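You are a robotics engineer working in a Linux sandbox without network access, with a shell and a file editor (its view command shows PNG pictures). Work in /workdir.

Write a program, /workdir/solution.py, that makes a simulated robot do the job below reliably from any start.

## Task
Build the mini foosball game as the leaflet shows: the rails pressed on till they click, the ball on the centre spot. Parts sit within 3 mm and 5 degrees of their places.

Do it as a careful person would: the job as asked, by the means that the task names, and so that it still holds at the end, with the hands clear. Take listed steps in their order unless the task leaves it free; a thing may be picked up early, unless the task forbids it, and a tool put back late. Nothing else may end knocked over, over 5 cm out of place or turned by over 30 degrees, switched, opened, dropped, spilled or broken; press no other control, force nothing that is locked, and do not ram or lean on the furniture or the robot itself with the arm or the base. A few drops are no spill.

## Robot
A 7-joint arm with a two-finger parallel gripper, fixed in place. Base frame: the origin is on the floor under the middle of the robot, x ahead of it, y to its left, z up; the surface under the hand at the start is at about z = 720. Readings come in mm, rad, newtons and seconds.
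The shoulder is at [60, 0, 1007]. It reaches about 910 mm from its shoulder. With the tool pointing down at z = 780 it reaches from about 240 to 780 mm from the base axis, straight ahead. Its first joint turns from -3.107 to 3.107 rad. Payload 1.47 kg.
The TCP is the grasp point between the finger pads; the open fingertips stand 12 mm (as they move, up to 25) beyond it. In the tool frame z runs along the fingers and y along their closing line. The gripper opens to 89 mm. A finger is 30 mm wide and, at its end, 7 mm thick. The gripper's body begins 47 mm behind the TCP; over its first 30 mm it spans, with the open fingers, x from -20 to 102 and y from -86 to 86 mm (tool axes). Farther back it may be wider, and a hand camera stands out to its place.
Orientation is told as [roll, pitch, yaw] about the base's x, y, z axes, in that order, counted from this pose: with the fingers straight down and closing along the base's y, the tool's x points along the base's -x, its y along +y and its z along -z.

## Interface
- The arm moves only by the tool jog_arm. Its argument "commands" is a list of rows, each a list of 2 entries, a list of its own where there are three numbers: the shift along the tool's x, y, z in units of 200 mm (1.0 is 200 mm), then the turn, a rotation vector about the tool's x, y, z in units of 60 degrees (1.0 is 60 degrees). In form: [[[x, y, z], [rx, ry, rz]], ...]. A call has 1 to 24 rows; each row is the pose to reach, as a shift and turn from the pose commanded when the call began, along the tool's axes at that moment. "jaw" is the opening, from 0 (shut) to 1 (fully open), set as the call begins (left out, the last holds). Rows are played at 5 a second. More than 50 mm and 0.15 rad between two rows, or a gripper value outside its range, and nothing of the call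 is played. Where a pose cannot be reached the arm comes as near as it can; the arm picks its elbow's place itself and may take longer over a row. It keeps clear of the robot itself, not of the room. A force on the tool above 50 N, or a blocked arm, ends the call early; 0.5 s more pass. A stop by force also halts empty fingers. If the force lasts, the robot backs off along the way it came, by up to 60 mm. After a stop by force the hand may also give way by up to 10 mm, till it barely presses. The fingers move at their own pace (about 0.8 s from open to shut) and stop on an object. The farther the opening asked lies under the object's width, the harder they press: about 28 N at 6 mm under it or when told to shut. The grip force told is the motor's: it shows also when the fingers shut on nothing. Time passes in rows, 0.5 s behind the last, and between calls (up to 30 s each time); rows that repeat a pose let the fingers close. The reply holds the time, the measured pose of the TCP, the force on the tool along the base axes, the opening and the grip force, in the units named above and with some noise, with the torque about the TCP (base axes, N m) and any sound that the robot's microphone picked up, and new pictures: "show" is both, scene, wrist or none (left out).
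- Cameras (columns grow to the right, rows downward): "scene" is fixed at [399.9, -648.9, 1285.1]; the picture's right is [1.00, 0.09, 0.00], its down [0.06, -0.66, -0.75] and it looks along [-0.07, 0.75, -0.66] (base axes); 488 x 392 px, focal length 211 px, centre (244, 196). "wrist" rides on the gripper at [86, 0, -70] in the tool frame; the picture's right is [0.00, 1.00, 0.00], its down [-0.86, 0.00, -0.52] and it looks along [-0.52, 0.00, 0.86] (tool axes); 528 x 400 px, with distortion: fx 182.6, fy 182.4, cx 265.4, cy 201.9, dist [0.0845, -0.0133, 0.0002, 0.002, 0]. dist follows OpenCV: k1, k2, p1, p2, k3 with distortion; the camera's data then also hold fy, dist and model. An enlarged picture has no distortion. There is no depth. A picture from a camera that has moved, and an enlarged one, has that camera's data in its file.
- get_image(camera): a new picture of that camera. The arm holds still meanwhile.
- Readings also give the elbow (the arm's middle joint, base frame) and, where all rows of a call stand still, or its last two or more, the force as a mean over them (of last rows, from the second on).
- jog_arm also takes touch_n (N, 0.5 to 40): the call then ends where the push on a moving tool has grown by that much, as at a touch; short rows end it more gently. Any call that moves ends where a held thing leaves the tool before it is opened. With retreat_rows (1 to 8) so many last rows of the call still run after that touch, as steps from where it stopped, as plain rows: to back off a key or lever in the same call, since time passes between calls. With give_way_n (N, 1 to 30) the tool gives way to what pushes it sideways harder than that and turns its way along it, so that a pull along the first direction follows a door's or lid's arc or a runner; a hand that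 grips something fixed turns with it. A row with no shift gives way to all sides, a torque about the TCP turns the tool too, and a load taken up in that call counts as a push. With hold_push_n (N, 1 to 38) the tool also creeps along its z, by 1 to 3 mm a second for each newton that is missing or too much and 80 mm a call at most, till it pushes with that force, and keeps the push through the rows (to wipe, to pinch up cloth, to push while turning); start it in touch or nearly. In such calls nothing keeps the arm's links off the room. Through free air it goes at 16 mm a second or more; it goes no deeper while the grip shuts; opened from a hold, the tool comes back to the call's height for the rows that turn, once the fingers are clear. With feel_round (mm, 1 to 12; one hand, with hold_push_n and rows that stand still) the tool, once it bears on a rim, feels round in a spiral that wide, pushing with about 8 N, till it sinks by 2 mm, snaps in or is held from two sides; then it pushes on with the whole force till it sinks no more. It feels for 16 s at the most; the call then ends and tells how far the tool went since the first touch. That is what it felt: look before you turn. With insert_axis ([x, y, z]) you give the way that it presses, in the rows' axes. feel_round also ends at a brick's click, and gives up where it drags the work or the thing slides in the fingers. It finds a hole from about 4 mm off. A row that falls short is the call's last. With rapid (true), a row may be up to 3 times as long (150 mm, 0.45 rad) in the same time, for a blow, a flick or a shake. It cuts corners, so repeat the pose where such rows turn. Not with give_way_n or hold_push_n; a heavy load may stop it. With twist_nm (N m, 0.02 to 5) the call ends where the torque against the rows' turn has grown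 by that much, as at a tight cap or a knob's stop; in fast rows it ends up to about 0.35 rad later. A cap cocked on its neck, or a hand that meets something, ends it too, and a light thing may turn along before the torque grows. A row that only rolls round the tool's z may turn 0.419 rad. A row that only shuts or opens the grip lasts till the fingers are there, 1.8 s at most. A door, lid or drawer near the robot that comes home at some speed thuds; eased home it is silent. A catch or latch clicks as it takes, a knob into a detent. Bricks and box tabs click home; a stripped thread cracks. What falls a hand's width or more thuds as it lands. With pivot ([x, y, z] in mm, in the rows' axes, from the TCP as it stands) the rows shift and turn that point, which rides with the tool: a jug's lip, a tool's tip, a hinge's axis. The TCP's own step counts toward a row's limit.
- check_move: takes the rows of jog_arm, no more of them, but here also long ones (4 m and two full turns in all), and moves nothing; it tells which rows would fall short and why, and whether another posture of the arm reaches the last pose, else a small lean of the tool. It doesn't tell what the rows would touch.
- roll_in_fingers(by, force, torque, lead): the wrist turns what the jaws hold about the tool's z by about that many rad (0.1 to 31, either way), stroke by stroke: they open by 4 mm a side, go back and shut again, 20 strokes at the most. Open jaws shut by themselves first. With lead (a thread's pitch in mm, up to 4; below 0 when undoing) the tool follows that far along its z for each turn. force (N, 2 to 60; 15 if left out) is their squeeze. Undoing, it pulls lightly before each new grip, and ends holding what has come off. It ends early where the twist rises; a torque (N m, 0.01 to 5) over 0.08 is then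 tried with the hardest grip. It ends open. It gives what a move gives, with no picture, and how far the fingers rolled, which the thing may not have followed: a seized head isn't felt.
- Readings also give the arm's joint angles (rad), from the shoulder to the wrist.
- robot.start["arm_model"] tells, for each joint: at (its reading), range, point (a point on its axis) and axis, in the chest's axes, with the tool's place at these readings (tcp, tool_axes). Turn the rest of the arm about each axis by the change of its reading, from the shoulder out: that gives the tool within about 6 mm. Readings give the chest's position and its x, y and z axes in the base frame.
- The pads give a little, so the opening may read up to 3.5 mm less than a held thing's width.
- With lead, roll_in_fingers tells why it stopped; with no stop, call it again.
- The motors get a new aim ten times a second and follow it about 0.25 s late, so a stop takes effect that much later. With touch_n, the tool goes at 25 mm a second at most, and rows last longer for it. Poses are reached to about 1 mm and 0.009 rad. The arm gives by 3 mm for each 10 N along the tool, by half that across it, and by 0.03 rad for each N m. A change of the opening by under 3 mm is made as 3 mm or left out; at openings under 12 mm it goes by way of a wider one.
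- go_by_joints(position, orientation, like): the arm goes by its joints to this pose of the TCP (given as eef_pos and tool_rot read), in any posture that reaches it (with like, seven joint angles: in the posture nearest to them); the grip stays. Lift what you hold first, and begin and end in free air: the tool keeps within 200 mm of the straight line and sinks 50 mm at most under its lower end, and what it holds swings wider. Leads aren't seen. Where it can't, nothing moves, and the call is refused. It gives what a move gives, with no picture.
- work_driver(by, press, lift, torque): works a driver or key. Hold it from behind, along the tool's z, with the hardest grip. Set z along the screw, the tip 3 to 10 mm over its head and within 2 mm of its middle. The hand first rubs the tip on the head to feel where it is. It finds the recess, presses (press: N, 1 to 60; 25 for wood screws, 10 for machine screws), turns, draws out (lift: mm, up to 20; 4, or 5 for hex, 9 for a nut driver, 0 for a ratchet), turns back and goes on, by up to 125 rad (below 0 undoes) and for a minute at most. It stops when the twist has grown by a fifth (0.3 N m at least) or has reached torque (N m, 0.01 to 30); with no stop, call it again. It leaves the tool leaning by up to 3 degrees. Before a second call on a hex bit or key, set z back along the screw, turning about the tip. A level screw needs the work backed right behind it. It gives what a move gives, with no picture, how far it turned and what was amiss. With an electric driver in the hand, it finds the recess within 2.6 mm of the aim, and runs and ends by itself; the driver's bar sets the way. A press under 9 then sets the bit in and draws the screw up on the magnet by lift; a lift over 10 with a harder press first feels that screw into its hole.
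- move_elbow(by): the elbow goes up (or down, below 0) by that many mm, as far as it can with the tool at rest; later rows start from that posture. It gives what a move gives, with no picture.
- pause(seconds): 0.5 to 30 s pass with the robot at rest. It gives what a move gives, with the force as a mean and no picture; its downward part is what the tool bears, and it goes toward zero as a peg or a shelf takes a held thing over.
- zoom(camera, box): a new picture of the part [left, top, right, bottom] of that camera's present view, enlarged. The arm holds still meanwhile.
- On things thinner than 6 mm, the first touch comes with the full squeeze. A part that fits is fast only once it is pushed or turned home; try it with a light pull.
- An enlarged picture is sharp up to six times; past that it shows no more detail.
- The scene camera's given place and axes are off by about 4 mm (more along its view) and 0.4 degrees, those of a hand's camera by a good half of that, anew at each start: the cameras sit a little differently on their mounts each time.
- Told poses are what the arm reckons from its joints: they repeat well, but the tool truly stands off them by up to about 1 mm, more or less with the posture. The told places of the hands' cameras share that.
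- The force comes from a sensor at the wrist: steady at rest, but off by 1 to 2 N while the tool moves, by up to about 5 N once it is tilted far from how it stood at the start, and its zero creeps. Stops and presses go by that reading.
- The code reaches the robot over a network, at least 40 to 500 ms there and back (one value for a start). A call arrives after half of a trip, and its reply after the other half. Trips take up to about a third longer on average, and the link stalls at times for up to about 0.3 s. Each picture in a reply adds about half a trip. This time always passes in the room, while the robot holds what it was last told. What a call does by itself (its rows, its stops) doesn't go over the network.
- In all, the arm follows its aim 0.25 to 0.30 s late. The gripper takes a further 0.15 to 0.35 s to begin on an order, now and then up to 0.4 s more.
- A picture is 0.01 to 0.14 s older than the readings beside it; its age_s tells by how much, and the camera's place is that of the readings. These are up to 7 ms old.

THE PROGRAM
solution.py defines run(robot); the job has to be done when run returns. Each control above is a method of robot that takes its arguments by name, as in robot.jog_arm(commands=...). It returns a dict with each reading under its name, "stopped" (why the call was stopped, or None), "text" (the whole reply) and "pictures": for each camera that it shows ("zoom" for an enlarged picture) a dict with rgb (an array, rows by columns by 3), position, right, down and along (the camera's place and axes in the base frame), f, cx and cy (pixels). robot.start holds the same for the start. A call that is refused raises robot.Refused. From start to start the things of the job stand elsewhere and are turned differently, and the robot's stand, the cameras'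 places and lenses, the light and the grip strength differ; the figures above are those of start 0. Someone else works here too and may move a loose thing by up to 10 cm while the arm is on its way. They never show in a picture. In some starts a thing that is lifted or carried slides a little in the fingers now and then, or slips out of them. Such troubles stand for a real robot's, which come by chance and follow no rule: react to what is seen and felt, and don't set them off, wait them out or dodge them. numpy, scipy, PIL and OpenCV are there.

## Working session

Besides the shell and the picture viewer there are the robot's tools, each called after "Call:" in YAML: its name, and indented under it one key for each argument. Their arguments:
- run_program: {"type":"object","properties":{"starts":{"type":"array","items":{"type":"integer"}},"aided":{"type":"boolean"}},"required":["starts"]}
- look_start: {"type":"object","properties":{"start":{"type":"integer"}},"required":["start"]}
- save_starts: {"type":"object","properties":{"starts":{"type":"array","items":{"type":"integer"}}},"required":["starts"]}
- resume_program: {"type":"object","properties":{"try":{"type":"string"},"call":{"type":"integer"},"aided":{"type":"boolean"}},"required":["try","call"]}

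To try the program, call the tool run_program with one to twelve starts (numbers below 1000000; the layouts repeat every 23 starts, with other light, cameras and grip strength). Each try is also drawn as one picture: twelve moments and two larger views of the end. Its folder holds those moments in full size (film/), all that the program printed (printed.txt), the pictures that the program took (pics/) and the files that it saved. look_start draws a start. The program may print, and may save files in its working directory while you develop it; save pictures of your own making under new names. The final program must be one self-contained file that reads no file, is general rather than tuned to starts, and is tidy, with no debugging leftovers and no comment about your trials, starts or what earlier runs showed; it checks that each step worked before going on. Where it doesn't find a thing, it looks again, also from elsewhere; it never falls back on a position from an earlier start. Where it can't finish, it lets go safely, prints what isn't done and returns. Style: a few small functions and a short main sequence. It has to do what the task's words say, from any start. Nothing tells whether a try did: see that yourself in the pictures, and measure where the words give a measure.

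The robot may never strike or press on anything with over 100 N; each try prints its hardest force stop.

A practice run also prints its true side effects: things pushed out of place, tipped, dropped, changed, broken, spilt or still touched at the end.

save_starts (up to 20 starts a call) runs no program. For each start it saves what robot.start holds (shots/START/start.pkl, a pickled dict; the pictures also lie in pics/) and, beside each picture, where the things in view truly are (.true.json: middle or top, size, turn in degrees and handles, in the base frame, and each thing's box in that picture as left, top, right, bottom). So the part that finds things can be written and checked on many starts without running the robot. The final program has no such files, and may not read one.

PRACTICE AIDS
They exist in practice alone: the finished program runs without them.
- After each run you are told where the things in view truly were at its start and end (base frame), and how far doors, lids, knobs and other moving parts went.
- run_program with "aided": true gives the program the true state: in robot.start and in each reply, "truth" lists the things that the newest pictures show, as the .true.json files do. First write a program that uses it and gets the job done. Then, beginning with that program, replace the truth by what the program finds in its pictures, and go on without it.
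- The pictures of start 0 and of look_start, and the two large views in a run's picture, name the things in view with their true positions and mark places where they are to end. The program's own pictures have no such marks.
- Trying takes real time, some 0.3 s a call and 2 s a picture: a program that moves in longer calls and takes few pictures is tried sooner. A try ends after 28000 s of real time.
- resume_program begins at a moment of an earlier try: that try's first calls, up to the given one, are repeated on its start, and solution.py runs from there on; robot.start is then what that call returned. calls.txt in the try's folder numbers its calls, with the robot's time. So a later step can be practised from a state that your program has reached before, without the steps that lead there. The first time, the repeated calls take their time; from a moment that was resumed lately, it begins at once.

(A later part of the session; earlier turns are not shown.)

```bash
cd /workdir && cat src/10_head* src/20_shapes* src/30_arm*
```

```text
"""Builds the mini foosball game. Lengths are in mm, poses are 4x4 matrices.

The hand camera is calibrated on the board. Parts are found by their colours in several views,
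and measured, on the table and in the fingers, by fitting their edges to enlarged pictures.
"""
import re
from collections import namedtuple
from contextlib import suppress
from itertools import product

import cv2
import numpy as np
from numpy.linalg import inv, norm
from scipy.optimize import least_squares
from scipy.spatial import KDTree
from scipy.spatial.transform import Rotation

PI = np.pi
TABLE = 720.0
LEAFLET_FOOT, LEAFLET_SLOPE, LEAFLET_HALF = 120, 0.45, 330
UP = np.array([0.0, 0.0, 1.0])


class Trouble(Exception):
    """A step did not work."""


# ---------------------------------------------------------------- geometry

def frame(at=(0, 0, 0), turn=(0, 0, 0)):
    pose = np.eye(4)
    pose[:3, :3] = Rotation.from_rotvec(turn).as_matrix()
    pose[:3, 3] = at
    return pose


def turned(yaw, at=(0, 0, 0)):
    return frame(at, (0, 0, yaw))


def raised(pose, by):
    return frame((0, 0, by)) @ pose


def put(pose, points):
    return np.asarray(points, float) @ pose[:3, :3].T + pose[:3, 3]


def twist(start, end):
    """Shift and rotation vector from one pose to another, along the axes of the first."""
    step = inv(start) @ end
    return np.r_[step[:3, 3], Rotation.from_matrix(step[:3, :3]).as_rotvec()]


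def gap(one, other):
    return norm(one[:3, 3] - other[:3, 3])


def unit(vectors):
    return vectors / (norm(vectors, axis=-1, keepdims=True) + 1e-9)


def heading(vector):
    return np.arctan2(vector[1], vector[0])


def level(pose):
    """The upright axes at a pose."""
    return turned(heading(pose[:3, 0]), pose[:3, 3])


def upright(pose):
    return pose[2, 2] > 0.97


def wrapped(angle):
    return (angle + PI) % (2 * PI) - PI


def spaced(low, high, step):
    """The middles of equal pieces, each at most a step long."""
    count = max(1, int(np.ceil((high - low) / step)))
    return low + (np.arange(count) + 0.5) * (high - low) / count


def lattice(*axes):
    return np.stack(np.meshgrid(*axes, indexing="ij"), -1).reshape(-1, len(axes))


def box(x, y, z):
    """A box as its two corners. A single number stands for that much to both sides."""
    return np.array([sorted(side) if np.ndim(side) else (-side, side) for side in (x, y, z)], float).T


def vertices(boxes):
    return np.where(lattice(*[(0, 1)] * 3), boxes[:, 1:], boxes[:, :1])


def fill(boxes):
    return np.vstack([lattice(*(spaced(*side, 9) for side in solid.T)) for solid in boxes])


def distance(points, boxes):
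    """From each point to the nearest box; negative inside."""
    beyond = np.maximum(boxes[:, 0] - points[:, None], points[:, None] - boxes[:, 1])
    return (norm(np.maximum(beyond, 0), axis=2) + np.minimum(beyond.max(2), 0)).min(1)


def hidden(eye, points, boxes, grow):
    """Which points lie behind a box, seen from the eye."""
    rays = (points - eye + 1e-9)[:, None]
    one, other = (boxes[:, 0] - grow - eye) / rays, (boxes[:, 1] + grow - eye) / rays
    enter, leave = np.minimum(one, other).max(2), np.maximum(one, other).min(2)
    return ((enter < leave) & (enter < 1) & (leave > 0)).any(1)


# ---------------------------------------------------------------- the parts

def segment(start, end):
    """Rows of (point, direction) along a line."""
    start, end = np.array(start, float), np.array(end, float)
    length = norm(end - start)
    shares = spaced(0, 1, 0.4 / length ** 0.45)[:, None]
    return np.c_[start + shares * (end - start), np.tile((end - start) / length, (len(shares), 1))]


def circle(centre, radius, axis, count=24):
    one = unit(np.cross(axis, (0.3, 0.5, 0.1)))
    angles = spaced(0, 2 * PI, 2 * PI / count)[:, None]
    spokes = np.cos(angles) * one + np.sin(angles) * np.cross(axis, one)
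    return np.c_[centre + radius * spokes, np.cross(axis, spokes)]


def prism(rim, axis, half):
    """The edges of a flat outline drawn out along an axis."""
    loops = [np.insert(np.array(rim, float), axis, end, 1) for end in (-half, half)]
    sides = [ends for loop in loops for ends in zip(loop, np.roll(loop, 1, 0))]
    return np.vstack([segment(*ends) for ends in (*zip(*loops), *sides)])


def creases(boxes):
    """The edges of a union of boxes, without the seams between flush faces."""
    found = []
    for solid, axis, (i, j) in product(boxes, range(3), product((0, 1), repeat=2)):
        across = np.roll(np.eye(3), -axis, 0)[1:]
        corner = solid[i] * across[0] + solid[j] * across[1]
        rows = segment(*(corner + np.eye(3)[axis] * solid[end] for end in (0, 1)))
        filled = sum(distance(rows[:, :3] + 0.2 * np.dot(signs, across), boxes) < 0
                     for signs in product((-1, 1), repeat=2))
        found.append(rows[filled % 2 == 1])
    return np.vstack(found)


def lathe(profile, axis=0):
    """Points on a turned body, from pairs of (place along the axis, radius)."""
    return np.vstack([circle(np.eye(3)[axis] * at, radius, np.eye(3)[axis], 20)[:, :3] for at, radius in profile])


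def rounded(solid, radius):
    """Points on a box with rounded edges."""
    ways = unit(lattice(*[(0, 1)] * 3)[1:])
    return np.vstack([np.where(signs, solid[1] + radius * (ways - 1), solid[0] - radius * (ways - 1))
                      for signs in product((0, 1), repeat=3)])


Hold = namedtuple("Hold", "tip width turn flips leans dislike", defaults=[(0, 0, 0), (0, PI), 0.18 * np.r_[-4:5], 0])
Hold.__doc__ = """Where the fingertips take a part, its width there, and how the hand may be turned and leaned.
In the turned axes the fingers close along y and come from z."""
SIDES = [(PI / 2, 0, 0), (-PI / 2, 0, 0)]


class Shape:
    """A kind of part. Its x runs along it and its z is up in the game.

    solids: (colour, box) pairs; edges: those of the solids if none are given;
    turns: in how many turns about z it is the same; alike: turns about its middle that look much the same;
    rests: the ways it is laid out, as (height over the table, pitch); least: the rating from which it counts as found;
    holds: for building it in; entry: how high over its place it meets its guides; tight: it goes between two posts;
    spares and stages: further holds for when it has fallen, and where it is then set down, as (place, yaw, roll).
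    """

    def __init__(self, name, solids, edges=None, turns=1, alike=(), middle=0, rests=((0, 0),), least=0.15,
                 holds=(), entry=68, tight=False, spares=(), stages=()):
        self.name, self.least, self.entry, self.tight = name, least, entry, tight
        self.holds, self.spares, self.middle = holds, spares, frame(middle * UP)
        self.stages = [turned(yaw, at) @ frame(turn=(roll, 0, 0)) @ inv(self.middle) for at, yaw, roll in stages]
        self.rests = [frame((0, 0, TABLE + height), (0, pitch, 0)) for height, pitch in rests]
        self.alike = [frame(middle * UP, turn) @ frame(-middle * UP) for turn in ((0, 0, 0), *alike)]
        self.twins = [turned(2 * PI * k / turns) for k in range(turns)]
        self.solids, self.boxes = solids, np.array([solid for _, solid in solids])
        self.edges = creases(self.boxes) if edges is None else edges
        self.size = norm(self.edges[:, :3], axis=1).max()
        self.corners = lattice(*np.c_[self.edges[:, :3].min(0), self.edges[:, :3].max(0)])
        self.filling = fill(self.boxes)
        self.points, self.probes = np.vstack([self.edges[:, :3], self.filling]), self.make_probes()

    def make_probes(self):
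        """Rows of (point, weight) for each colour: just inside it, and just beside it."""
        random, probes = np.random.default_rng(0), {}
        ways = np.tile(np.vstack([np.eye(3)[:2], -np.eye(3)[:2]] * 3 + [UP, -UP]), (3, 1))
        for colour in sorted({colour for colour, _ in self.solids if colour}):
            own = np.array([solid for name, solid in self.solids if name == colour])
            sizes, rows = np.prod(own[:, 1] - own[:, 0], axis=1), []
            for way, (low, high) in zip(ways, own[random.choice(len(own), len(ways), p=sizes / sizes.sum())]):
                ray = low + random.uniform(0.25, 0.75, 3) * (high - low) + np.arange(-3, 400)[:, None] * way
                gaps = distance(ray, own)
                out = np.argmax(gaps > 8)
                rows += [(*ray[np.flatnonzero(gaps[:out] < 0)[-1] - 2], 1), (*ray[out], -1)]
            probes[colour] = np.array(rows) / (1, 1, 1, len(ways))
        return probes

    def play(self, shift):
        """How far the part may be off in all six ways, if its middle is off by the shift."""
        extent = np.ptp(self.corners, axis=0)
        return np.r_[[shift] * 3, np.minimum(0.25, 1.5 * shift / np.maximum(np.roll(extent, 1), np.roll(extent, 2)))]

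    def outline(self, eye):
        return self.edges[~hidden(eye, self.edges[:, :3], self.boxes, -0.1)]


class Rounded(Shape):
    """A part without sharp edges, made of (colour, points on a convex body) pairs."""

    def __init__(self, name, bodies, **features):
        self.bodies = [points for _, points in bodies]
        margins = [min(np.sort(np.ptp(points, axis=0))[:2] * (0.3, 0.15)) for points in self.bodies]
        cores = [(colour, np.array([points.min(0) + margin, points.max(0) - margin]))
                 for (colour, points), margin in zip(bodies, margins)]
        super().__init__(name, cores, **features)

    def outline(self, eye):
        rows = []
        for points in self.bodies:
            ahead = unit(points.mean(0) - eye)
            one = unit(np.cross(ahead, (0.3, 0.5, 0.1)))
            rays = (points - eye) @ np.c_[one, np.cross(ahead, one), ahead]
            loop = points[cv2.convexHull(np.float32(rays[:, :2] / rays[:, 2:]), returnPoints=False).ravel()]
            rows += [segment(*ends) for ends in zip(loop, np.roll(loop, 1, 0))]
        rows = np.vstack(rows)
        return rows[~hidden(eye, rows[:, :3], self.boxes, 0)]


def make_board():
    lines = [((-130, y), (130, y)) for y in (-80.7, 80.7)] + [((x, -78), (x, 78)) for x in (-132, 132)]
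    for side in (-1, 1):
        lines += [((0, side * 26), (0, side * 78)), ((side * 105.1, -30), (side * 105.1, 30))]
        lines += [((side * 107, y), (side * 130, y)) for y in (-32.5, 32.5)]
    marks = [circle((0, 0, 0.6), radius, UP, 36) for radius in (21.4, 23.6, 6.3)]
    for (start, end), side in product(lines, (-1.1, 1.1)):
        aside = side * unit(np.cross(UP, (*np.subtract(end, start), 0))) + 0.6 * UP
        marks.append(segment(aside + (*start, 0), aside + (*end, 0)))
    solids = [(None, box(172, 105, (-24, -16))), ("green", box(134.7, 105, (-16, 0)))]
    for side in (-1, 1):
        solids += [("green", box((side * 159.3, side * 172), 105, (-16, 0))),
                   ("green", box((side * 134.7, side * 159.3), 74.7, (-16, 0)))]
        solids += [("green", box((side * 134.7, side * 159.3), (y * 99.3, y * 105), (-16, 0))) for y in (-1, 1)]
    edges = np.vstack([creases(np.array([solid for _, solid in solids])), *marks])
    solids += [(colour, box((side * 107, side * 130), 31, (-1, 0))) for side, colour in ((-1, "red"), (1, "blue"))]
    return Shape("board", solids, edges, rests=[(24, 0)])


def make_post():
    solids = [box(12, 12, (0, 16)), box(6, 6, (16, 84))]
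    for x, y in product((-1, 1), repeat=2):
        solids += [box((x * gap, x * 12), (y * gap, y * 12), z) for gap, z in ((3.3, (16, 80)), (5.3, (80, 84)))]
    edges = creases(np.array(solids))
    yaws = (PI / 8, PI / 4, -PI / 8)
    return Shape("corner post", [("black", solid) for solid in solids], edges[abs(edges[:, 2] - 81.9) > 2], turns=4,
                 alike=[*np.outer(yaws, UP), *(turned(yaw / 2)[:3, 0] * PI for yaw in (0, *yaws))], middle=42,
                 least=0.16, holds=[Hold((0, 0, 52), 24)], entry=16, spares=[Hold((-10, 0, 56), 24, (0, PI / 2, 0))],
                 stages=[((0, 0, 66), 0, 0), ((0, 0, 66), PI / 4, 0), *product([(0, 0, 36)], ACROSS, [PI / 2])])


def flat_holds(places, depth, middle, width):
    """Holds across the height of a part that lies on either side; the fingertips reach that far under its middle."""
    return [Hold((x, depth * np.sign(turn[0]), middle), width, turn) for x in places for turn in SIDES]


def make_side_wall():
    solids = [box(140.5, 3, (0, 40))]
    for gap, z in ((3.5, (40, 56)), (6, (56, 60))):
        ends = [-140.5, *(x + side * gap for x in NOTCHES for side in (-1, 1)), 140.5]
        solids += [box(x, 3, z) for x in zip(ends[::2], ends[1::2])]
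    notch = ((-6, 60), (-3.5, 56), (-3.5, 40), (3.5, 40), (3.5, 56), (6, 60))
    rim = [(-140.5, 0), (-140.5, 60), *((at + x, z) for at in NOTCHES for x, z in notch), (140.5, 60), (140.5, 0)]
    return Shape("side wall", [("wood", solid) for solid in solids], prism(rim, 1, 3), turns=2, alike=[(PI, 0, 0)],
                 middle=30, rests=[(4, 0)], least=0.12, tight=True,
                 holds=[*(Hold((x, 0, 34), 6, flips=[PI]) for x in (10, 80, -60)), Hold((0, 0, 52), 6, dislike=30)],
                 spares=flat_holds((0, 60, -60, 115, -115), 1.5, 30, 60), stages=ON_POSTS)


def make_goal_wall(colour):
    solids = [box(80.5, 3, (31, 60)), box((-80.5, -30), 3, (0, 31)), box((30, 80.5), 3, (0, 31))]
    net = [box(33, (3, 24), (31, 34)), box(33, (21, 24), (0, 31))]
    net += [box((side * 30, side * 33), (3, 21), (0, 31)) for side in (-1, 1)]
    return Shape(f"{colour} goal wall", [(colour, solid) for solid in solids] + [(None, solid) for solid in net],
                 alike=PI * np.eye(3), middle=30, holds=[Hold((0, 0, 38), 6)], tight=True,
                 spares=flat_holds((-52, 52), 1.5, 30, 60), stages=ON_POSTS)


def make_rod(colour, players):
    player = [rounded(box(7, 5, (-14, 7.7)), 2.2), rounded(box(6, 3, (-38, -14)), 1),
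              lathe([(7.8, 3), (10.3, 4.6), (12.3, 4.6), (15.3, 2.5)], 2)]
    bodies = [(colour, points + (x, 0, 0)) for x in players for points in player]
    bodies += [(None, lathe([(side * 59, 6), (side * 65, 6)])) for side in (-1, 1)]
    bodies += [(None, lathe([(-114.6, 3), (115, 3)])), (colour, lathe([(115, 6), (117.7, 8), (155.6, 8), (158.3, 6)]))]
    places = np.clip(sorted(players, key=lambda x: abs(x - 20)), -42, 42)
    return Rounded(f"{colour} {len(players)}-player rod", bodies, alike=[(k * PI / 6, 0, 0) for k in range(1, 12)],
                   rests=[(49, 0), (38, 0), *product((47, 55), (-0.3, -0.15, 0.15, 0.3))], least=0.2,
                   holds=[Hold((x, 0, -12), 10) for x in places], entry=22, spares=flat_holds(places, 1.5, -11.3, 53.3),
                   stages=[*product([(x, 0, 67) for x in NOTCHES], ACROSS, (0, *ACROSS)),
                           *product([(x, 0, 87) for x in (-70, 0, 70)], np.r_[ACROSS + ASKEW, ACROSS - ASKEW], [0])])


def make_rail(name, half):
    rim = [(3.3, 8.3), (3.3, 0), (6.3, 0), (7, 0.7), (7, 15.3), (6.3, 16)]
    solids = [box(half - 0.7, y, z) for y, z in ((6.3, (8.3, 16)), ((3.3, 7), (0.7, 15.3)), ((-7, -3.3), (0.7, 15.3)))]
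    spares = [hold for x in (0, 45, -45)
              for hold in (*flat_holds([x], 4.5, 8, 16), Hold((x, 0, 13.5), 14, (PI, 0, 0)), Hold((x, 0, 2.5), 14))]
    return Shape(name, [("black", solid) for solid in solids],
                 prism(rim + [(-y, z) for y, z in rim[::-1]], 0, half - 0.35), turns=2,
                 alike=[(k * PI / 4, 0, 0) for k in range(1, 8)], middle=8, least=0.25,
                 holds=[Hold((half - 86, 0, 2.5), 14, flips=[PI])], entry=16, tight=True, spares=spares,
                 stages=product([(x, -83, 102) for x in (-147, 147)], ACROSS, (0.25, 0.25 - PI / 2)))


NOTCHES, ACROSS, ASKEW = (-105, -35, 35, 105), np.array([-PI / 2, PI / 2]), np.arctan2(70, 174)
ON_POSTS = list(product([(-147, 0, 95), (147, 0, 95)], ACROSS, ACROSS))
BOARD, POST, SIDE_WALL = make_board(), make_post(), make_side_wall()
RED_WALL, BLUE_WALL = make_goal_wall("red"), make_goal_wall("blue")
RED_TWO, RED_THREE = make_rod("red", (-40, 40)), make_rod("red", (-48, 0, 48))
BLUE_TWO, BLUE_THREE = make_rod("blue", (-40, 40)), make_rod("blue", (-48, 0, 48))
LONG_RAIL, SHORT_RAIL = make_rail("long rail", 134), make_rail("short rail", 74)
SPHERE = lathe([(10 * np.cos(angle), 10 * np.sin(angle)) for angle in spaced(0, PI, 0.2)], 2)
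BALL = Rounded("ball", [("yellow", SPHERE)], turns=12, rests=[(14, 0), (10, 0), (34, 0)], entry=50,
               holds=[Hold((-14 * lean, 0, -4.5 - 4 * lean), 20, leans=[lean]) for lean in (0, 0.18, 0.36, 0.54)])
WALLS, RAILS = (SIDE_WALL, RED_WALL, BLUE_WALL), (LONG_RAIL, SHORT_RAIL)
RODS = (RED_THREE, BLUE_THREE, RED_TWO, BLUE_TWO)
RIM = fill([box(172, (y, y), (-24, 4)) for y in (-105, 105)] + [box((x, x), 105, (-24, 4)) for x in (-172, 172)])
STAND, RACK = fill([box(153, 25, (-4, 16))]), fill([box(x, 25, (-49, 13)) for x in ((-93, -85), (85, 93))])

STEPS = [(shape, turned(yaw, at)) for shape, yaw, at in [
    *((POST, 0, (x, y, -16)) for x, y in product((-147, 147), (-87, 87))),
    (SIDE_WALL, 0, (0, -87, 0)), (SIDE_WALL, 0, (0, 87, 0)),
    (RED_WALL, PI / 2, (-147, 0, 0)), (BLUE_WALL, -PI / 2, (147, 0, 0)),
    (RED_TWO, -PI / 2, (-105, 0, 43)), (RED_THREE, -PI / 2, (35, 0, 43)),
    (BLUE_THREE, PI / 2, (-35, 0, 43)), (BLUE_TWO, PI / 2, (105, 0, 43)),
    (LONG_RAIL, 0, (0, -87, 52)), (LONG_RAIL, 0, (0, 87, 52)),
    (SHORT_RAIL, PI / 2, (-147, 0, 52)), (SHORT_RAIL, PI / 2, (147, 0, 52)),
    (BALL, 0, (0, 0, 10.3))]]


# ---------------------------------------------------------------- the arm

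DOWN = np.diag([-1.0, 1.0, -1.0, 1.0])
FULL_OPENING = 89.0
SPIN_LIMIT = 2.7
CLEAR = 832.0
NO_LOAD = [(0, 0, 50)]


def fingertip(opening):
    """How far the fingertips stand beyond the TCP."""
    return np.sqrt(55 ** 2 - (opening / 2 - 9) ** 2) - 30


def hand_boxes(opening):
    """Wrist, camera, body, and then the fingers with their links, in the tool frame."""
    tip = fingertip(opening)
    boxes = [box(45, 45, (-290, -160)), box((30, 104), 17, (-125, -52)), box((-22, 31), 50, (-160, -45))]
    for side in (-1, 1):
        for wide, thick, back in ((15.5, 7, (0, 40)), (9, 13, (6, 40)), (15, 19, (36, 52)), (9, 32, (50, 62)),
                                  (9, 49, (60, 78))):
            boxes.append(box(wide, (side * opening / 2, side * (opening / 2 + thick)), tip - np.array(back)))
    return np.array(boxes)


def eased(count, ease):
    """Shares of a way, with shorter steps at both ends."""
    shares = np.arange(1, count + 1) / count
    return shares - ease * np.sin(2 * PI * shares) / (2 * PI)


def path(start, goal, step, ease=0):
    way = twist(start, goal)
    count = int(max(norm(way[:3]) / step, (1 + ease) * norm(way[3:]) / 0.1)) + 1
    return [start @ frame(*(share * way).reshape(2, 3)) for share in eased(count, ease)]


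class Arm:
    def __init__(self, robot):
        self.robot, self.clicks, self.turning_radius = robot, 0, 440
        self.note(robot.start)
        chest = np.array(robot.start["chest position"])
        self.shoulder = chest + robot.start["arm_model"]["point"][1]

    def note(self, reply):
        self.reply, self.opening = reply, reply["gripper_width"]
        turn = Rotation.from_euler("xyz", reply["tool_rot"]).as_rotvec()
        self.pose = frame(reply["eef_pos"], turn) @ DOWN
        self.clicks += bool(re.search("heard:.*(snap|click)", reply["text"]))

    def call(self, control, **arguments):
        try:
            self.note(control(**arguments))
        except self.robot.Refused as refusal:
            raise Trouble(f"a move was refused ({refusal})") from refusal

    def spare_reach(self, pose):
        """How far the arm is from being stretched out, or from folding onto itself."""
        along = pose[:3, 2]
        flange = pose[:3, 3] - 247 * along - self.shoulder
        wrist = flange - 76 * unit(flange - along * (flange @ along))
        return min(649 - norm(wrist), norm(flange[:2]) - 185)

    def wrist(self, pose):
        """How well the wrist is bent (0 if it is straight or bent back), and the last joint's turn."""
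        along, spin = pose[:3, 2], self.polar(pose)[3]
        flange = pose[:3, 3] - 247 * along - self.shoulder
        forearm = turned(heading(flange))
        for _ in range(3):
            outward = unit(forearm[:3, 0] - along * (forearm[:3, 0] @ along))
            wrist = flange - 76 * outward
            span = np.clip(norm(wrist), 100, 648)
            droop = 0.22 + np.arccos((span + 34400 / span) / 702) - np.arctan2(wrist[2], norm(wrist[:2]))
            forearm = turned(heading(wrist)) @ frame(turn=(0, droop, 0))
        _, aside, back = along @ forearm[:3, :3]
        return np.hypot(aside, min(back, 0)), spin + wrapped(heading(outward @ pose[:3, :3]) - spin)

    def aloft(self, pose, load=NO_LOAD):
        """The nearest pose within reach in which the hand and its load (points in the tool frame) clear everything."""
        lowest = put(pose, np.vstack([*vertices(hand_boxes(self.opening)), load]))[:, 2].min()
        pose, outward = raised(pose, max(0, CLEAR - lowest)), unit((pose[:3, 3] - self.shoulder) * (1, 1, 0))
        poses = (frame(shift * outward) @ pose for shift in sorted(range(-120, 120, 3), key=abs))
        return next((other for other in poses if self.spare_reach(other) > 3), pose)

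    def polar(self, pose):
        """Bearing, radius and height about the shoulder, the last joint's turn, and the tool's lean."""
        x, y, z = pose[:3, 3] - self.shoulder
        bearing = np.arctan2(y, x)
        lean = unit(np.cross(-UP, pose[:3, 2])) * np.arccos(np.clip(-pose[2, 2], -1, 1))
        spin = wrapped(heading((frame(turn=-lean) @ pose)[:3, 0]) - bearing)
        return np.r_[bearing, np.hypot(x, y), z, spin, put(turned(-bearing), lean)]

    def from_polar(self, bearing, radius, height, spin, *lean):
        base = turned(bearing, self.shoulder)
        return base @ frame((radius, 0, height), lean or (0, 0, 0)) @ turned(spin + PI) @ DOWN

    def follow(self, poses, **options):
        """Passes through the poses; tells whether a touch that was asked for ended the move."""
        for first in range(0, len(poses), 24):
            steps = [twist(self.pose, pose) for pose in poses[first:first + 24]]
            rows = [[list(step[:3] / 200), list(step[3:] * 3 / PI)] for step in steps]
            self.call(self.robot.jog_arm, commands=rows, **options)
            if self.reply["stopped"] and "left the tool" in self.reply["stopped"]:
                raise Trouble("it slipped out of the fingers")
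            if self.reply["stopped"] and options.keys() - {"jaw"}:
                return True
            short = "out of reach" in self.reply["text"] and gap(self.pose, poses[:first + 24][-1]) > 5
            if self.reply["stopped"] or short:
                raise Trouble("the arm did not get there")
        return False

    def line(self, goal, step=25, **options):
        return self.follow(path(self.pose, goal, step), **options)

    def reach(self, goal, step=25, start=None):
        """Goes straight to the goal with care; nothing may be in the way."""
        poses = path(self.pose, goal, step) if start is None else [start, *path(start, goal, step)]
        if self.follow(poses, touch_n=5) and gap(goal, self.pose) > 3:
            raise Trouble("the hand met something")

    def settle(self, goal, held):
        """Brings a held part closely to the goal. The joints stick in small steps, so each try backs off first."""
        axes = turned(self.polar(goal)[0], (goal @ held)[:3, 3])
        aside = axes @ frame((2, 3, 6), (0.012, 0.012, -0.012)) @ inv(axes) @ goal
        for _ in range(4):
            stopped = self.follow([aside] * 2 + [goal] * 3, touch_n=4)
            miss = twist(goal @ held, self.pose @ held)
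            if stopped or (norm(miss[:2]) < 0.35 and norm(miss[3:]) < 0.005):
                return

    def route(self, goal, load=NO_LOAD):
        """Poses that rise and go round the shoulder to above the goal, drawing in while the last joint turns."""
        top = self.aloft(self.pose, load)
        start = self.polar(top)
        way = self.polar(self.aloft(goal, load)) - start
        way[0] = wrapped(way[0])
        draw_in = np.clip(start[1] + way[1] / 2 - self.turning_radius, 0, 150) * min(1, abs(way[3]) / 1.2)
        length = np.hypot(way[0] * (start[1] + max(0, way[1])), norm(way[1:3])) + 2 * draw_in
        count = int(max(length / 28, (abs(way[0] + way[3]) + norm(way[4:])) / 0.085)) + 3
        inward = np.eye(len(way))[1] * draw_in
        poses = [self.from_polar(*(start + share * way - inward * np.sin(PI * share))) for share in eased(count, 0.33)]
        return path(self.pose, top, 18, 1) + [self.aloft(pose, load) for pose in (*poses, poses[-1])]

    def travel(self, goal, **options):
        """Takes the empty hand up, across, and down to the goal."""
        joints = np.abs(self.reply["joint angles"])
        if joints[2] > 0.6 or joints[4] > 1.8:
            self.straighten()
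        self.follow(self.route(goal), **options)
        if gap(goal, self.pose) > 5:
            self.reach(goal)

    def straighten(self):
        """Lifts the hand and puts the elbow, which drifts aside as the arm moves, over the line to the hand."""
        with suppress(Trouble):
            self.line(self.aloft(raised(self.pose, max(0, CLEAR + 95 - self.pose[2, 3]))))
        bearing, radius, height, spin = self.polar(self.pose)[:4]
        spin = np.clip(spin, -SPIN_LIMIT, SPIN_LIMIT)
        goal = self.from_polar(bearing, np.clip(radius, 350, 550), max(height, -30), spin)
        angles = Rotation.from_matrix((goal @ DOWN)[:3, :3]).as_euler("xyz")
        with suppress(Trouble):
            if self.pose[2, 3] > CLEAR + 20:
                self.call(self.robot.go_by_joints, position=list(goal[:3, 3]), orientation=list(angles),
                          like=[bearing, 0, 0, 2, 0, 1.2, -spin])

    def jaws(self, opening):
        self.follow([self.pose] * 3, jaw=opening / FULL_OPENING)
```

```bash
cd /workdir && cat src/40_see* src/45_fit*
```

```text
# ---------------------------------------------------------------- pictures

HUES = {"red": (3, 12, 0.45), "yellow": (50, 14, 0.55), "green": (125, 30, 0.28), "blue": (222, 25, 0.35)}


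def ramp(values, middle, width):
    return np.clip(0.5 + (values - middle) / width, 0, 1)


def coloured(rgb, colour, table):
    """How much each pixel has the colour. Wood and black are told by how they differ from the table and its shadows."""
    hue, saturation, value = cv2.split(cv2.cvtColor(rgb, cv2.COLOR_RGB2HSV))
    red, green, blue = cv2.split(np.log((rgb + 8) / (table + 8)))
    if colour == "wood":
        share = ramp(green - blue - 0.6 * (red - green) + 0.4 * np.maximum(green - 0.15, 0), 0.13, 0.1)
        share *= ramp(red - green, -0.16, 0.06) * ramp(2 * green - blue - red, -0.03, 0.08) * ramp(value, 45, 30)
        glaring = ramp(rgb[..., 1], 229, 12) * ramp(rgb[..., 1] - rgb[..., 2], 18, 10) * ramp(red - green, -0.14, 0.06)
        return np.maximum(share, glaring)
    if colour == "black":
        bright, bluish = np.maximum(np.maximum(red, green), blue), blue - (red + green) / 2
        grey = ramp(-value * saturation, -0.3 * value - 16, 14)
        least = np.float32(np.interp(bright, (-1.7, -1.1, -0.3, 0.1), (-0.4, -0.01, 0.065, 0.17)))
        return ramp(bluish, least, 0.08) * ramp(-bright, 0.05, 0.2) * grey
    middle, width, least = HUES[colour]
    near = ramp(-abs((hue - middle + 180) % 360 - 180), -width, 6)
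    return near * ramp(saturation, least, 0.15) * ramp(value, 45, 30)


def broad(mask, radius):
    """The parts of a mask into which a disc of that radius fits."""
    core = cv2.distanceTransform(np.uint8(mask), cv2.DIST_L2, 3) > radius
    return cv2.distanceTransform(np.uint8(~core), cv2.DIST_L2, 3) < radius


def camera_pose(picture):
    axes = np.c_[picture["right"], picture["down"], picture["along"]]
    return frame(picture["position"], Rotation.from_matrix(axes).as_rotvec())


class View:
    """A picture without distortion, its camera's pose, the hand that stands in the way, and the table's colour."""

    def __init__(self, picture, pose, hand, opening, table):
        self.rgb = cv2.GaussianBlur(picture["rgb"].astype(np.float32), (0, 0), 0.7)
        self.focal, self.centre = picture["f"], np.array([picture["cx"], picture["cy"]]) - 0.5
        self.pose, self.hand, self.opening, self.table = pose, hand, opening, table

    def colour(self, name, others):
        """For each pixel: how much it has this colour, and how much that tells.

        The fingers, a dark floor and the known parts may hide what is sought, or have the same colour themselves.
        """
        share = coloured(self.rgb, name, self.table)
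        like, unlike = np.ones((2, *share.shape), np.float32)
        if name == "black":
            like[broad(share > 0.3, 30 * self.focal / (self.pose[2, 3] - TABLE - 50))] = 0
        solids = [(None, solid, self.hand) for solid in hand_boxes(self.opening)[3:]]
        solids += [(*solid, pose) for shape, pose in others if shape is not BOARD for solid in shape.solids]
        for colour, solid, pose in solids:
            corners = put(pose, lattice(*solid.T))
            if self.local(corners)[:, 2].min() > 10:
                hull = cv2.convexHull(self.pixels(corners).astype(np.int32))
                cv2.fillConvexPoly(like if colour in (name, None) else unlike, hull, 0)
        like, unlike = (cv2.erode(mask, np.ones((5, 5)), borderValue=0) for mask in (like, unlike))
        weight = like * np.maximum(unlike, share)
        return np.dstack([share * weight, weight])

    def local(self, points):
        return put(inv(self.pose), points)

    def pixels(self, points):
        local = self.local(points)
        return self.centre + self.focal * local[..., :2] / np.maximum(local[..., 2:], 1e-3)

    def sees(self, points, others=()):
        at, eye = self.pixels(points), self.pose[:3, 3]
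        seen = ((at > 3) & (at < np.array(self.rgb.shape[1::-1]) - 4)).all(1)
        for boxes, pose in [(hand_boxes(self.opening)[2:], self.hand), *((kind.boxes, pose) for kind, pose in others)]:
            seen[seen] = ~hidden(put(inv(pose), eye), put(inv(pose), points[seen]), boxes, 1.0)
        return seen

    def sample(self, image, points):
        at = self.pixels(points).astype(np.float32)
        return cv2.remap(image, at, None, cv2.INTER_LINEAR, borderMode=cv2.BORDER_REPLICATE)


def table_colour(views, bench):
    points = lattice(spaced(-400, 400, 8), spaced(-230, 100, 8), [0])
    points = put(bench, points[(abs(points[:, 0]) > 200) | (points[:, 1] < -130)])
    colours = np.vstack([view.sample(view.rgb, points[None])[0, view.sees(points)] for view in views])
    pale = colours[colours.min(1) > 0.55 * colours.max(1)]
    return np.median(pale[pale.max(1) > np.percentile(pale.max(1), 30)], 0)


class Camera:
    """The hand camera; self.mount is its pose in the tool frame."""

    def __init__(self, arm):
        self.arm, self.lens = arm, arm.robot.start["pictures"]["wrist"]
        self.size = np.array(self.lens["rgb"].shape[1::-1], float)
        self.mount, self.table = inv(arm.pose) @ camera_pose(self.lens), np.full(3, 170, np.float32)

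    def zoom(self, low, high):
        half = self.size * np.clip(((high - low) / self.size).max() / 2, 0.085, 0.5)
        middle = np.clip((low + high) / 2, half, self.size - half)
        region = [int(value) for value in (*(middle - half), *(middle + half))]
        picture = self.arm.robot.zoom(camera="wrist", box=region)["pictures"]["zoom"]
        return View(picture, self.arm.pose @ self.mount, self.arm.pose, self.arm.opening, self.table)

    def look(self):
        """A picture of all that lies ahead of the fingers."""
        return self.zoom(self.size * (0.125, 0), self.size * (0.875, 0.75))

    def study(self, shape, pose, rows=120):
        """Enlarged pictures of a part, strip by strip."""
        local = put(inv(self.arm.pose @ self.mount) @ pose, shape.edges[:, :3])
        rays = local[:, :2] / np.maximum(local[:, 2:], 1)
        squared = np.minimum((rays ** 2).sum(1, keepdims=True), 2)
        bend = 1 + self.lens["dist"][0] * squared + self.lens["dist"][1] * squared ** 2
        at = np.clip((self.lens["cx"], self.lens["cy"]) + self.lens["f"] * rays * bend, 0, self.size * (1, 0.82))
        (left, top), (right, bottom) = at.min(0) - 18, at.max(0) + 18
        cuts = np.linspace(max(top, 0), bottom, int((bottom - max(top, 0)) / max(rows, 0.75 * (right - left))) + 2)
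        return [self.zoom(np.array([left, a - 5]), np.array([right, b + 5])) for a, b in zip(cuts, cuts[1:])]

    def scene(self):
        picture = self.arm.robot.get_image(camera="scene")["pictures"]["scene"]
        return View(picture, camera_pose(picture), self.arm.pose, self.arm.opening, self.table)

    def stance(self, target, spin, away, lean=0.0, slope=0.3):
        """A tool pose that has the target in the free view, seen at that slope; it leans where the target is far."""
        offset = (self.mount[0, 3] - slope * away, 0, self.mount[2, 3] + away)
        bearing = heading(target - self.arm.shoulder)
        poses = [turned(bearing, target) @ frame(turn=(0, -lean - more, 0)) @ turned(spin + PI) @ DOWN
                 @ frame(np.negative(offset)) for more in (0, 0.15, -0.15, 0.3, -0.3, 0.45, 0.6, 0.75)]
        eases = [min(self.arm.spare_reach(pose), 15) + 200 * min(self.arm.wrist(pose)[0], 0.35) for pose in poses]
        return self.arm.aloft(poses[np.argmax(eases)])


# ---------------------------------------------------------------- measuring by edges

def edges_near(view, shape, pose, reach, others):
    """The outline's points in view, the way across them, and the picture's edges along that way."""
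    eye = view.pose[:3, 3]
    rows = shape.outline(put(inv(pose), eye))
    points, along = put(pose, rows[:, :3]), rows[:, 3:] @ pose[:3, :3].T
    across = np.cross(along, unit(points - eye))
    keep = (norm(across, axis=1) > 0.3) & view.sees(points, others)
    if keep.sum() < 8:
        return None
    points, along, across = points[keep], along[keep], unit(across[keep])
    pixel = np.median(view.local(points)[:, 2]) / view.focal
    count = int(reach / (0.7 * pixel)) + 6
    offsets = np.arange(-count, count + 1) * 0.7 * pixel
    lines = points[:, None] + offsets[:, None] * across[:, None]
    profile = sum(view.sample(view.rgb, lines + k * pixel * along[:, None]) for k in (-1.5, 0, 1.5)) / 3
    slope = norm(np.sqrt(profile[:, 2:] + 20) - np.sqrt(profile[:, :-2] + 20), axis=2)
    before, here, after = slope[:, :-2], slope[:, 1:-1], slope[:, 2:]
    peaks = np.where((here > before) & (here >= after), here, 0)
    where = offsets[2:-2] + 0.35 * pixel * (before - after) / np.minimum(before - 2 * here + after, -1e-6)
    best = np.argsort(-peaks, axis=1)[:, :8]
    strength = np.take_along_axis(peaks, best, 1) ** 2
    return (points, across, np.take_along_axis(where, best, 1), strength / (strength + 0.4),
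            np.full(len(points), pixel))


class Matching:
    """Outline points and the edges near them. A step of the pose moves the points by lever @ step."""

    def __init__(self, lever, where, weights, pixel):
        self.lever, self.where, self.weights, self.pixel = lever, where, weights, pixel

    def match(self, steps, slack):
        """After each step: the edge that suits each point best, and how well."""
        blur = np.maximum(slack * norm(self.lever, axis=1), 0.7 * self.pixel + 0.1)[:, None]
        match = self.weights * np.exp(-0.5 * ((self.where - (steps @ self.lever.T)[..., None]) / blur) ** 2)
        return self.where[np.arange(len(blur)), match.argmax(-1)], match.max(-1)

    def best(self, steps, slack, count=1):
        score = self.match(steps, slack)[1].mean(1) - 0.003 * (steps ** 2).sum(1)
        return steps[np.argsort(-score)[:count]]

    def refine(self, steps, slacks, moved=0):
        for slack in slacks:
            edge, match = self.match(steps, slack)
            trust = self.lever.T * (match / (self.pixel + 0.2) ** 2)[:, None] * min(1, 100 / len(self.pixel))
            pull = trust @ edge[..., None] - np.reshape(moved, (-1, 1))
            steps = np.linalg.solve(trust @ self.lever + np.eye(6), pull)[..., 0]
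        return steps

    def search(self):
        """The step, within the whole spread, that lays most of the outline on edges."""
        some = slice(None, None, len(self.lever) // 250 + 1)
        rough = Matching(self.lever[some], self.where[some], self.weights[some], self.pixel[some])
        steps = rough.best(np.random.default_rng(0).uniform(-1, 1, (1500, 6)), 0.08, 40)
        steps = rough.refine(np.vstack([steps, np.zeros((1, 6))]), (0.1, 0.06, 0.06, 0.03, 0.03, 0, 0))
        step = self.best(steps, 0)
        for axis in np.eye(6)[self.lever.any(0)]:
            step = self.best(np.vstack([step, step + (np.linspace(-1, 1, 61)[:, None] - step) * axis]), 0.02)
        return step


def fit(shape, pose, views, spread, axes=None, others=()):
    """Moves the pose onto the edges in the views; returns it and the share of its outline that is seen.

    spread: how far off the pose may be, along and about the given axes (by default its own).
    """
    axes, spread = (pose if axes is None else axes), np.array(spread, float)
    start, moved = pose, np.zeros(6)
    reach = spread[:3].max() + spread[3:].max() * shape.size
    for share in (1, 0.2, 0.05):
        found = [edges_near(view, shape, pose, reach * share + 0.5, others) for view in views]
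        if not any(found):
            return start, 0.0
        points, across, *edges = map(np.concatenate, zip(*filter(None, found)))
        across = across @ axes[:3, :3]
        matching = Matching(np.c_[across, np.cross(put(inv(axes), points), across)] * spread, *edges)
        step = matching.refine(matching.search() if share == 1 else np.zeros((1, 6)), (0.02, 0, 0, 0), moved)
        moved = moved + step[0]
        pose = axes @ frame(*(moved * spread).reshape(2, 3)) @ inv(axes) @ start
    return pose, matching.match(step, 0)[1].mean()
```

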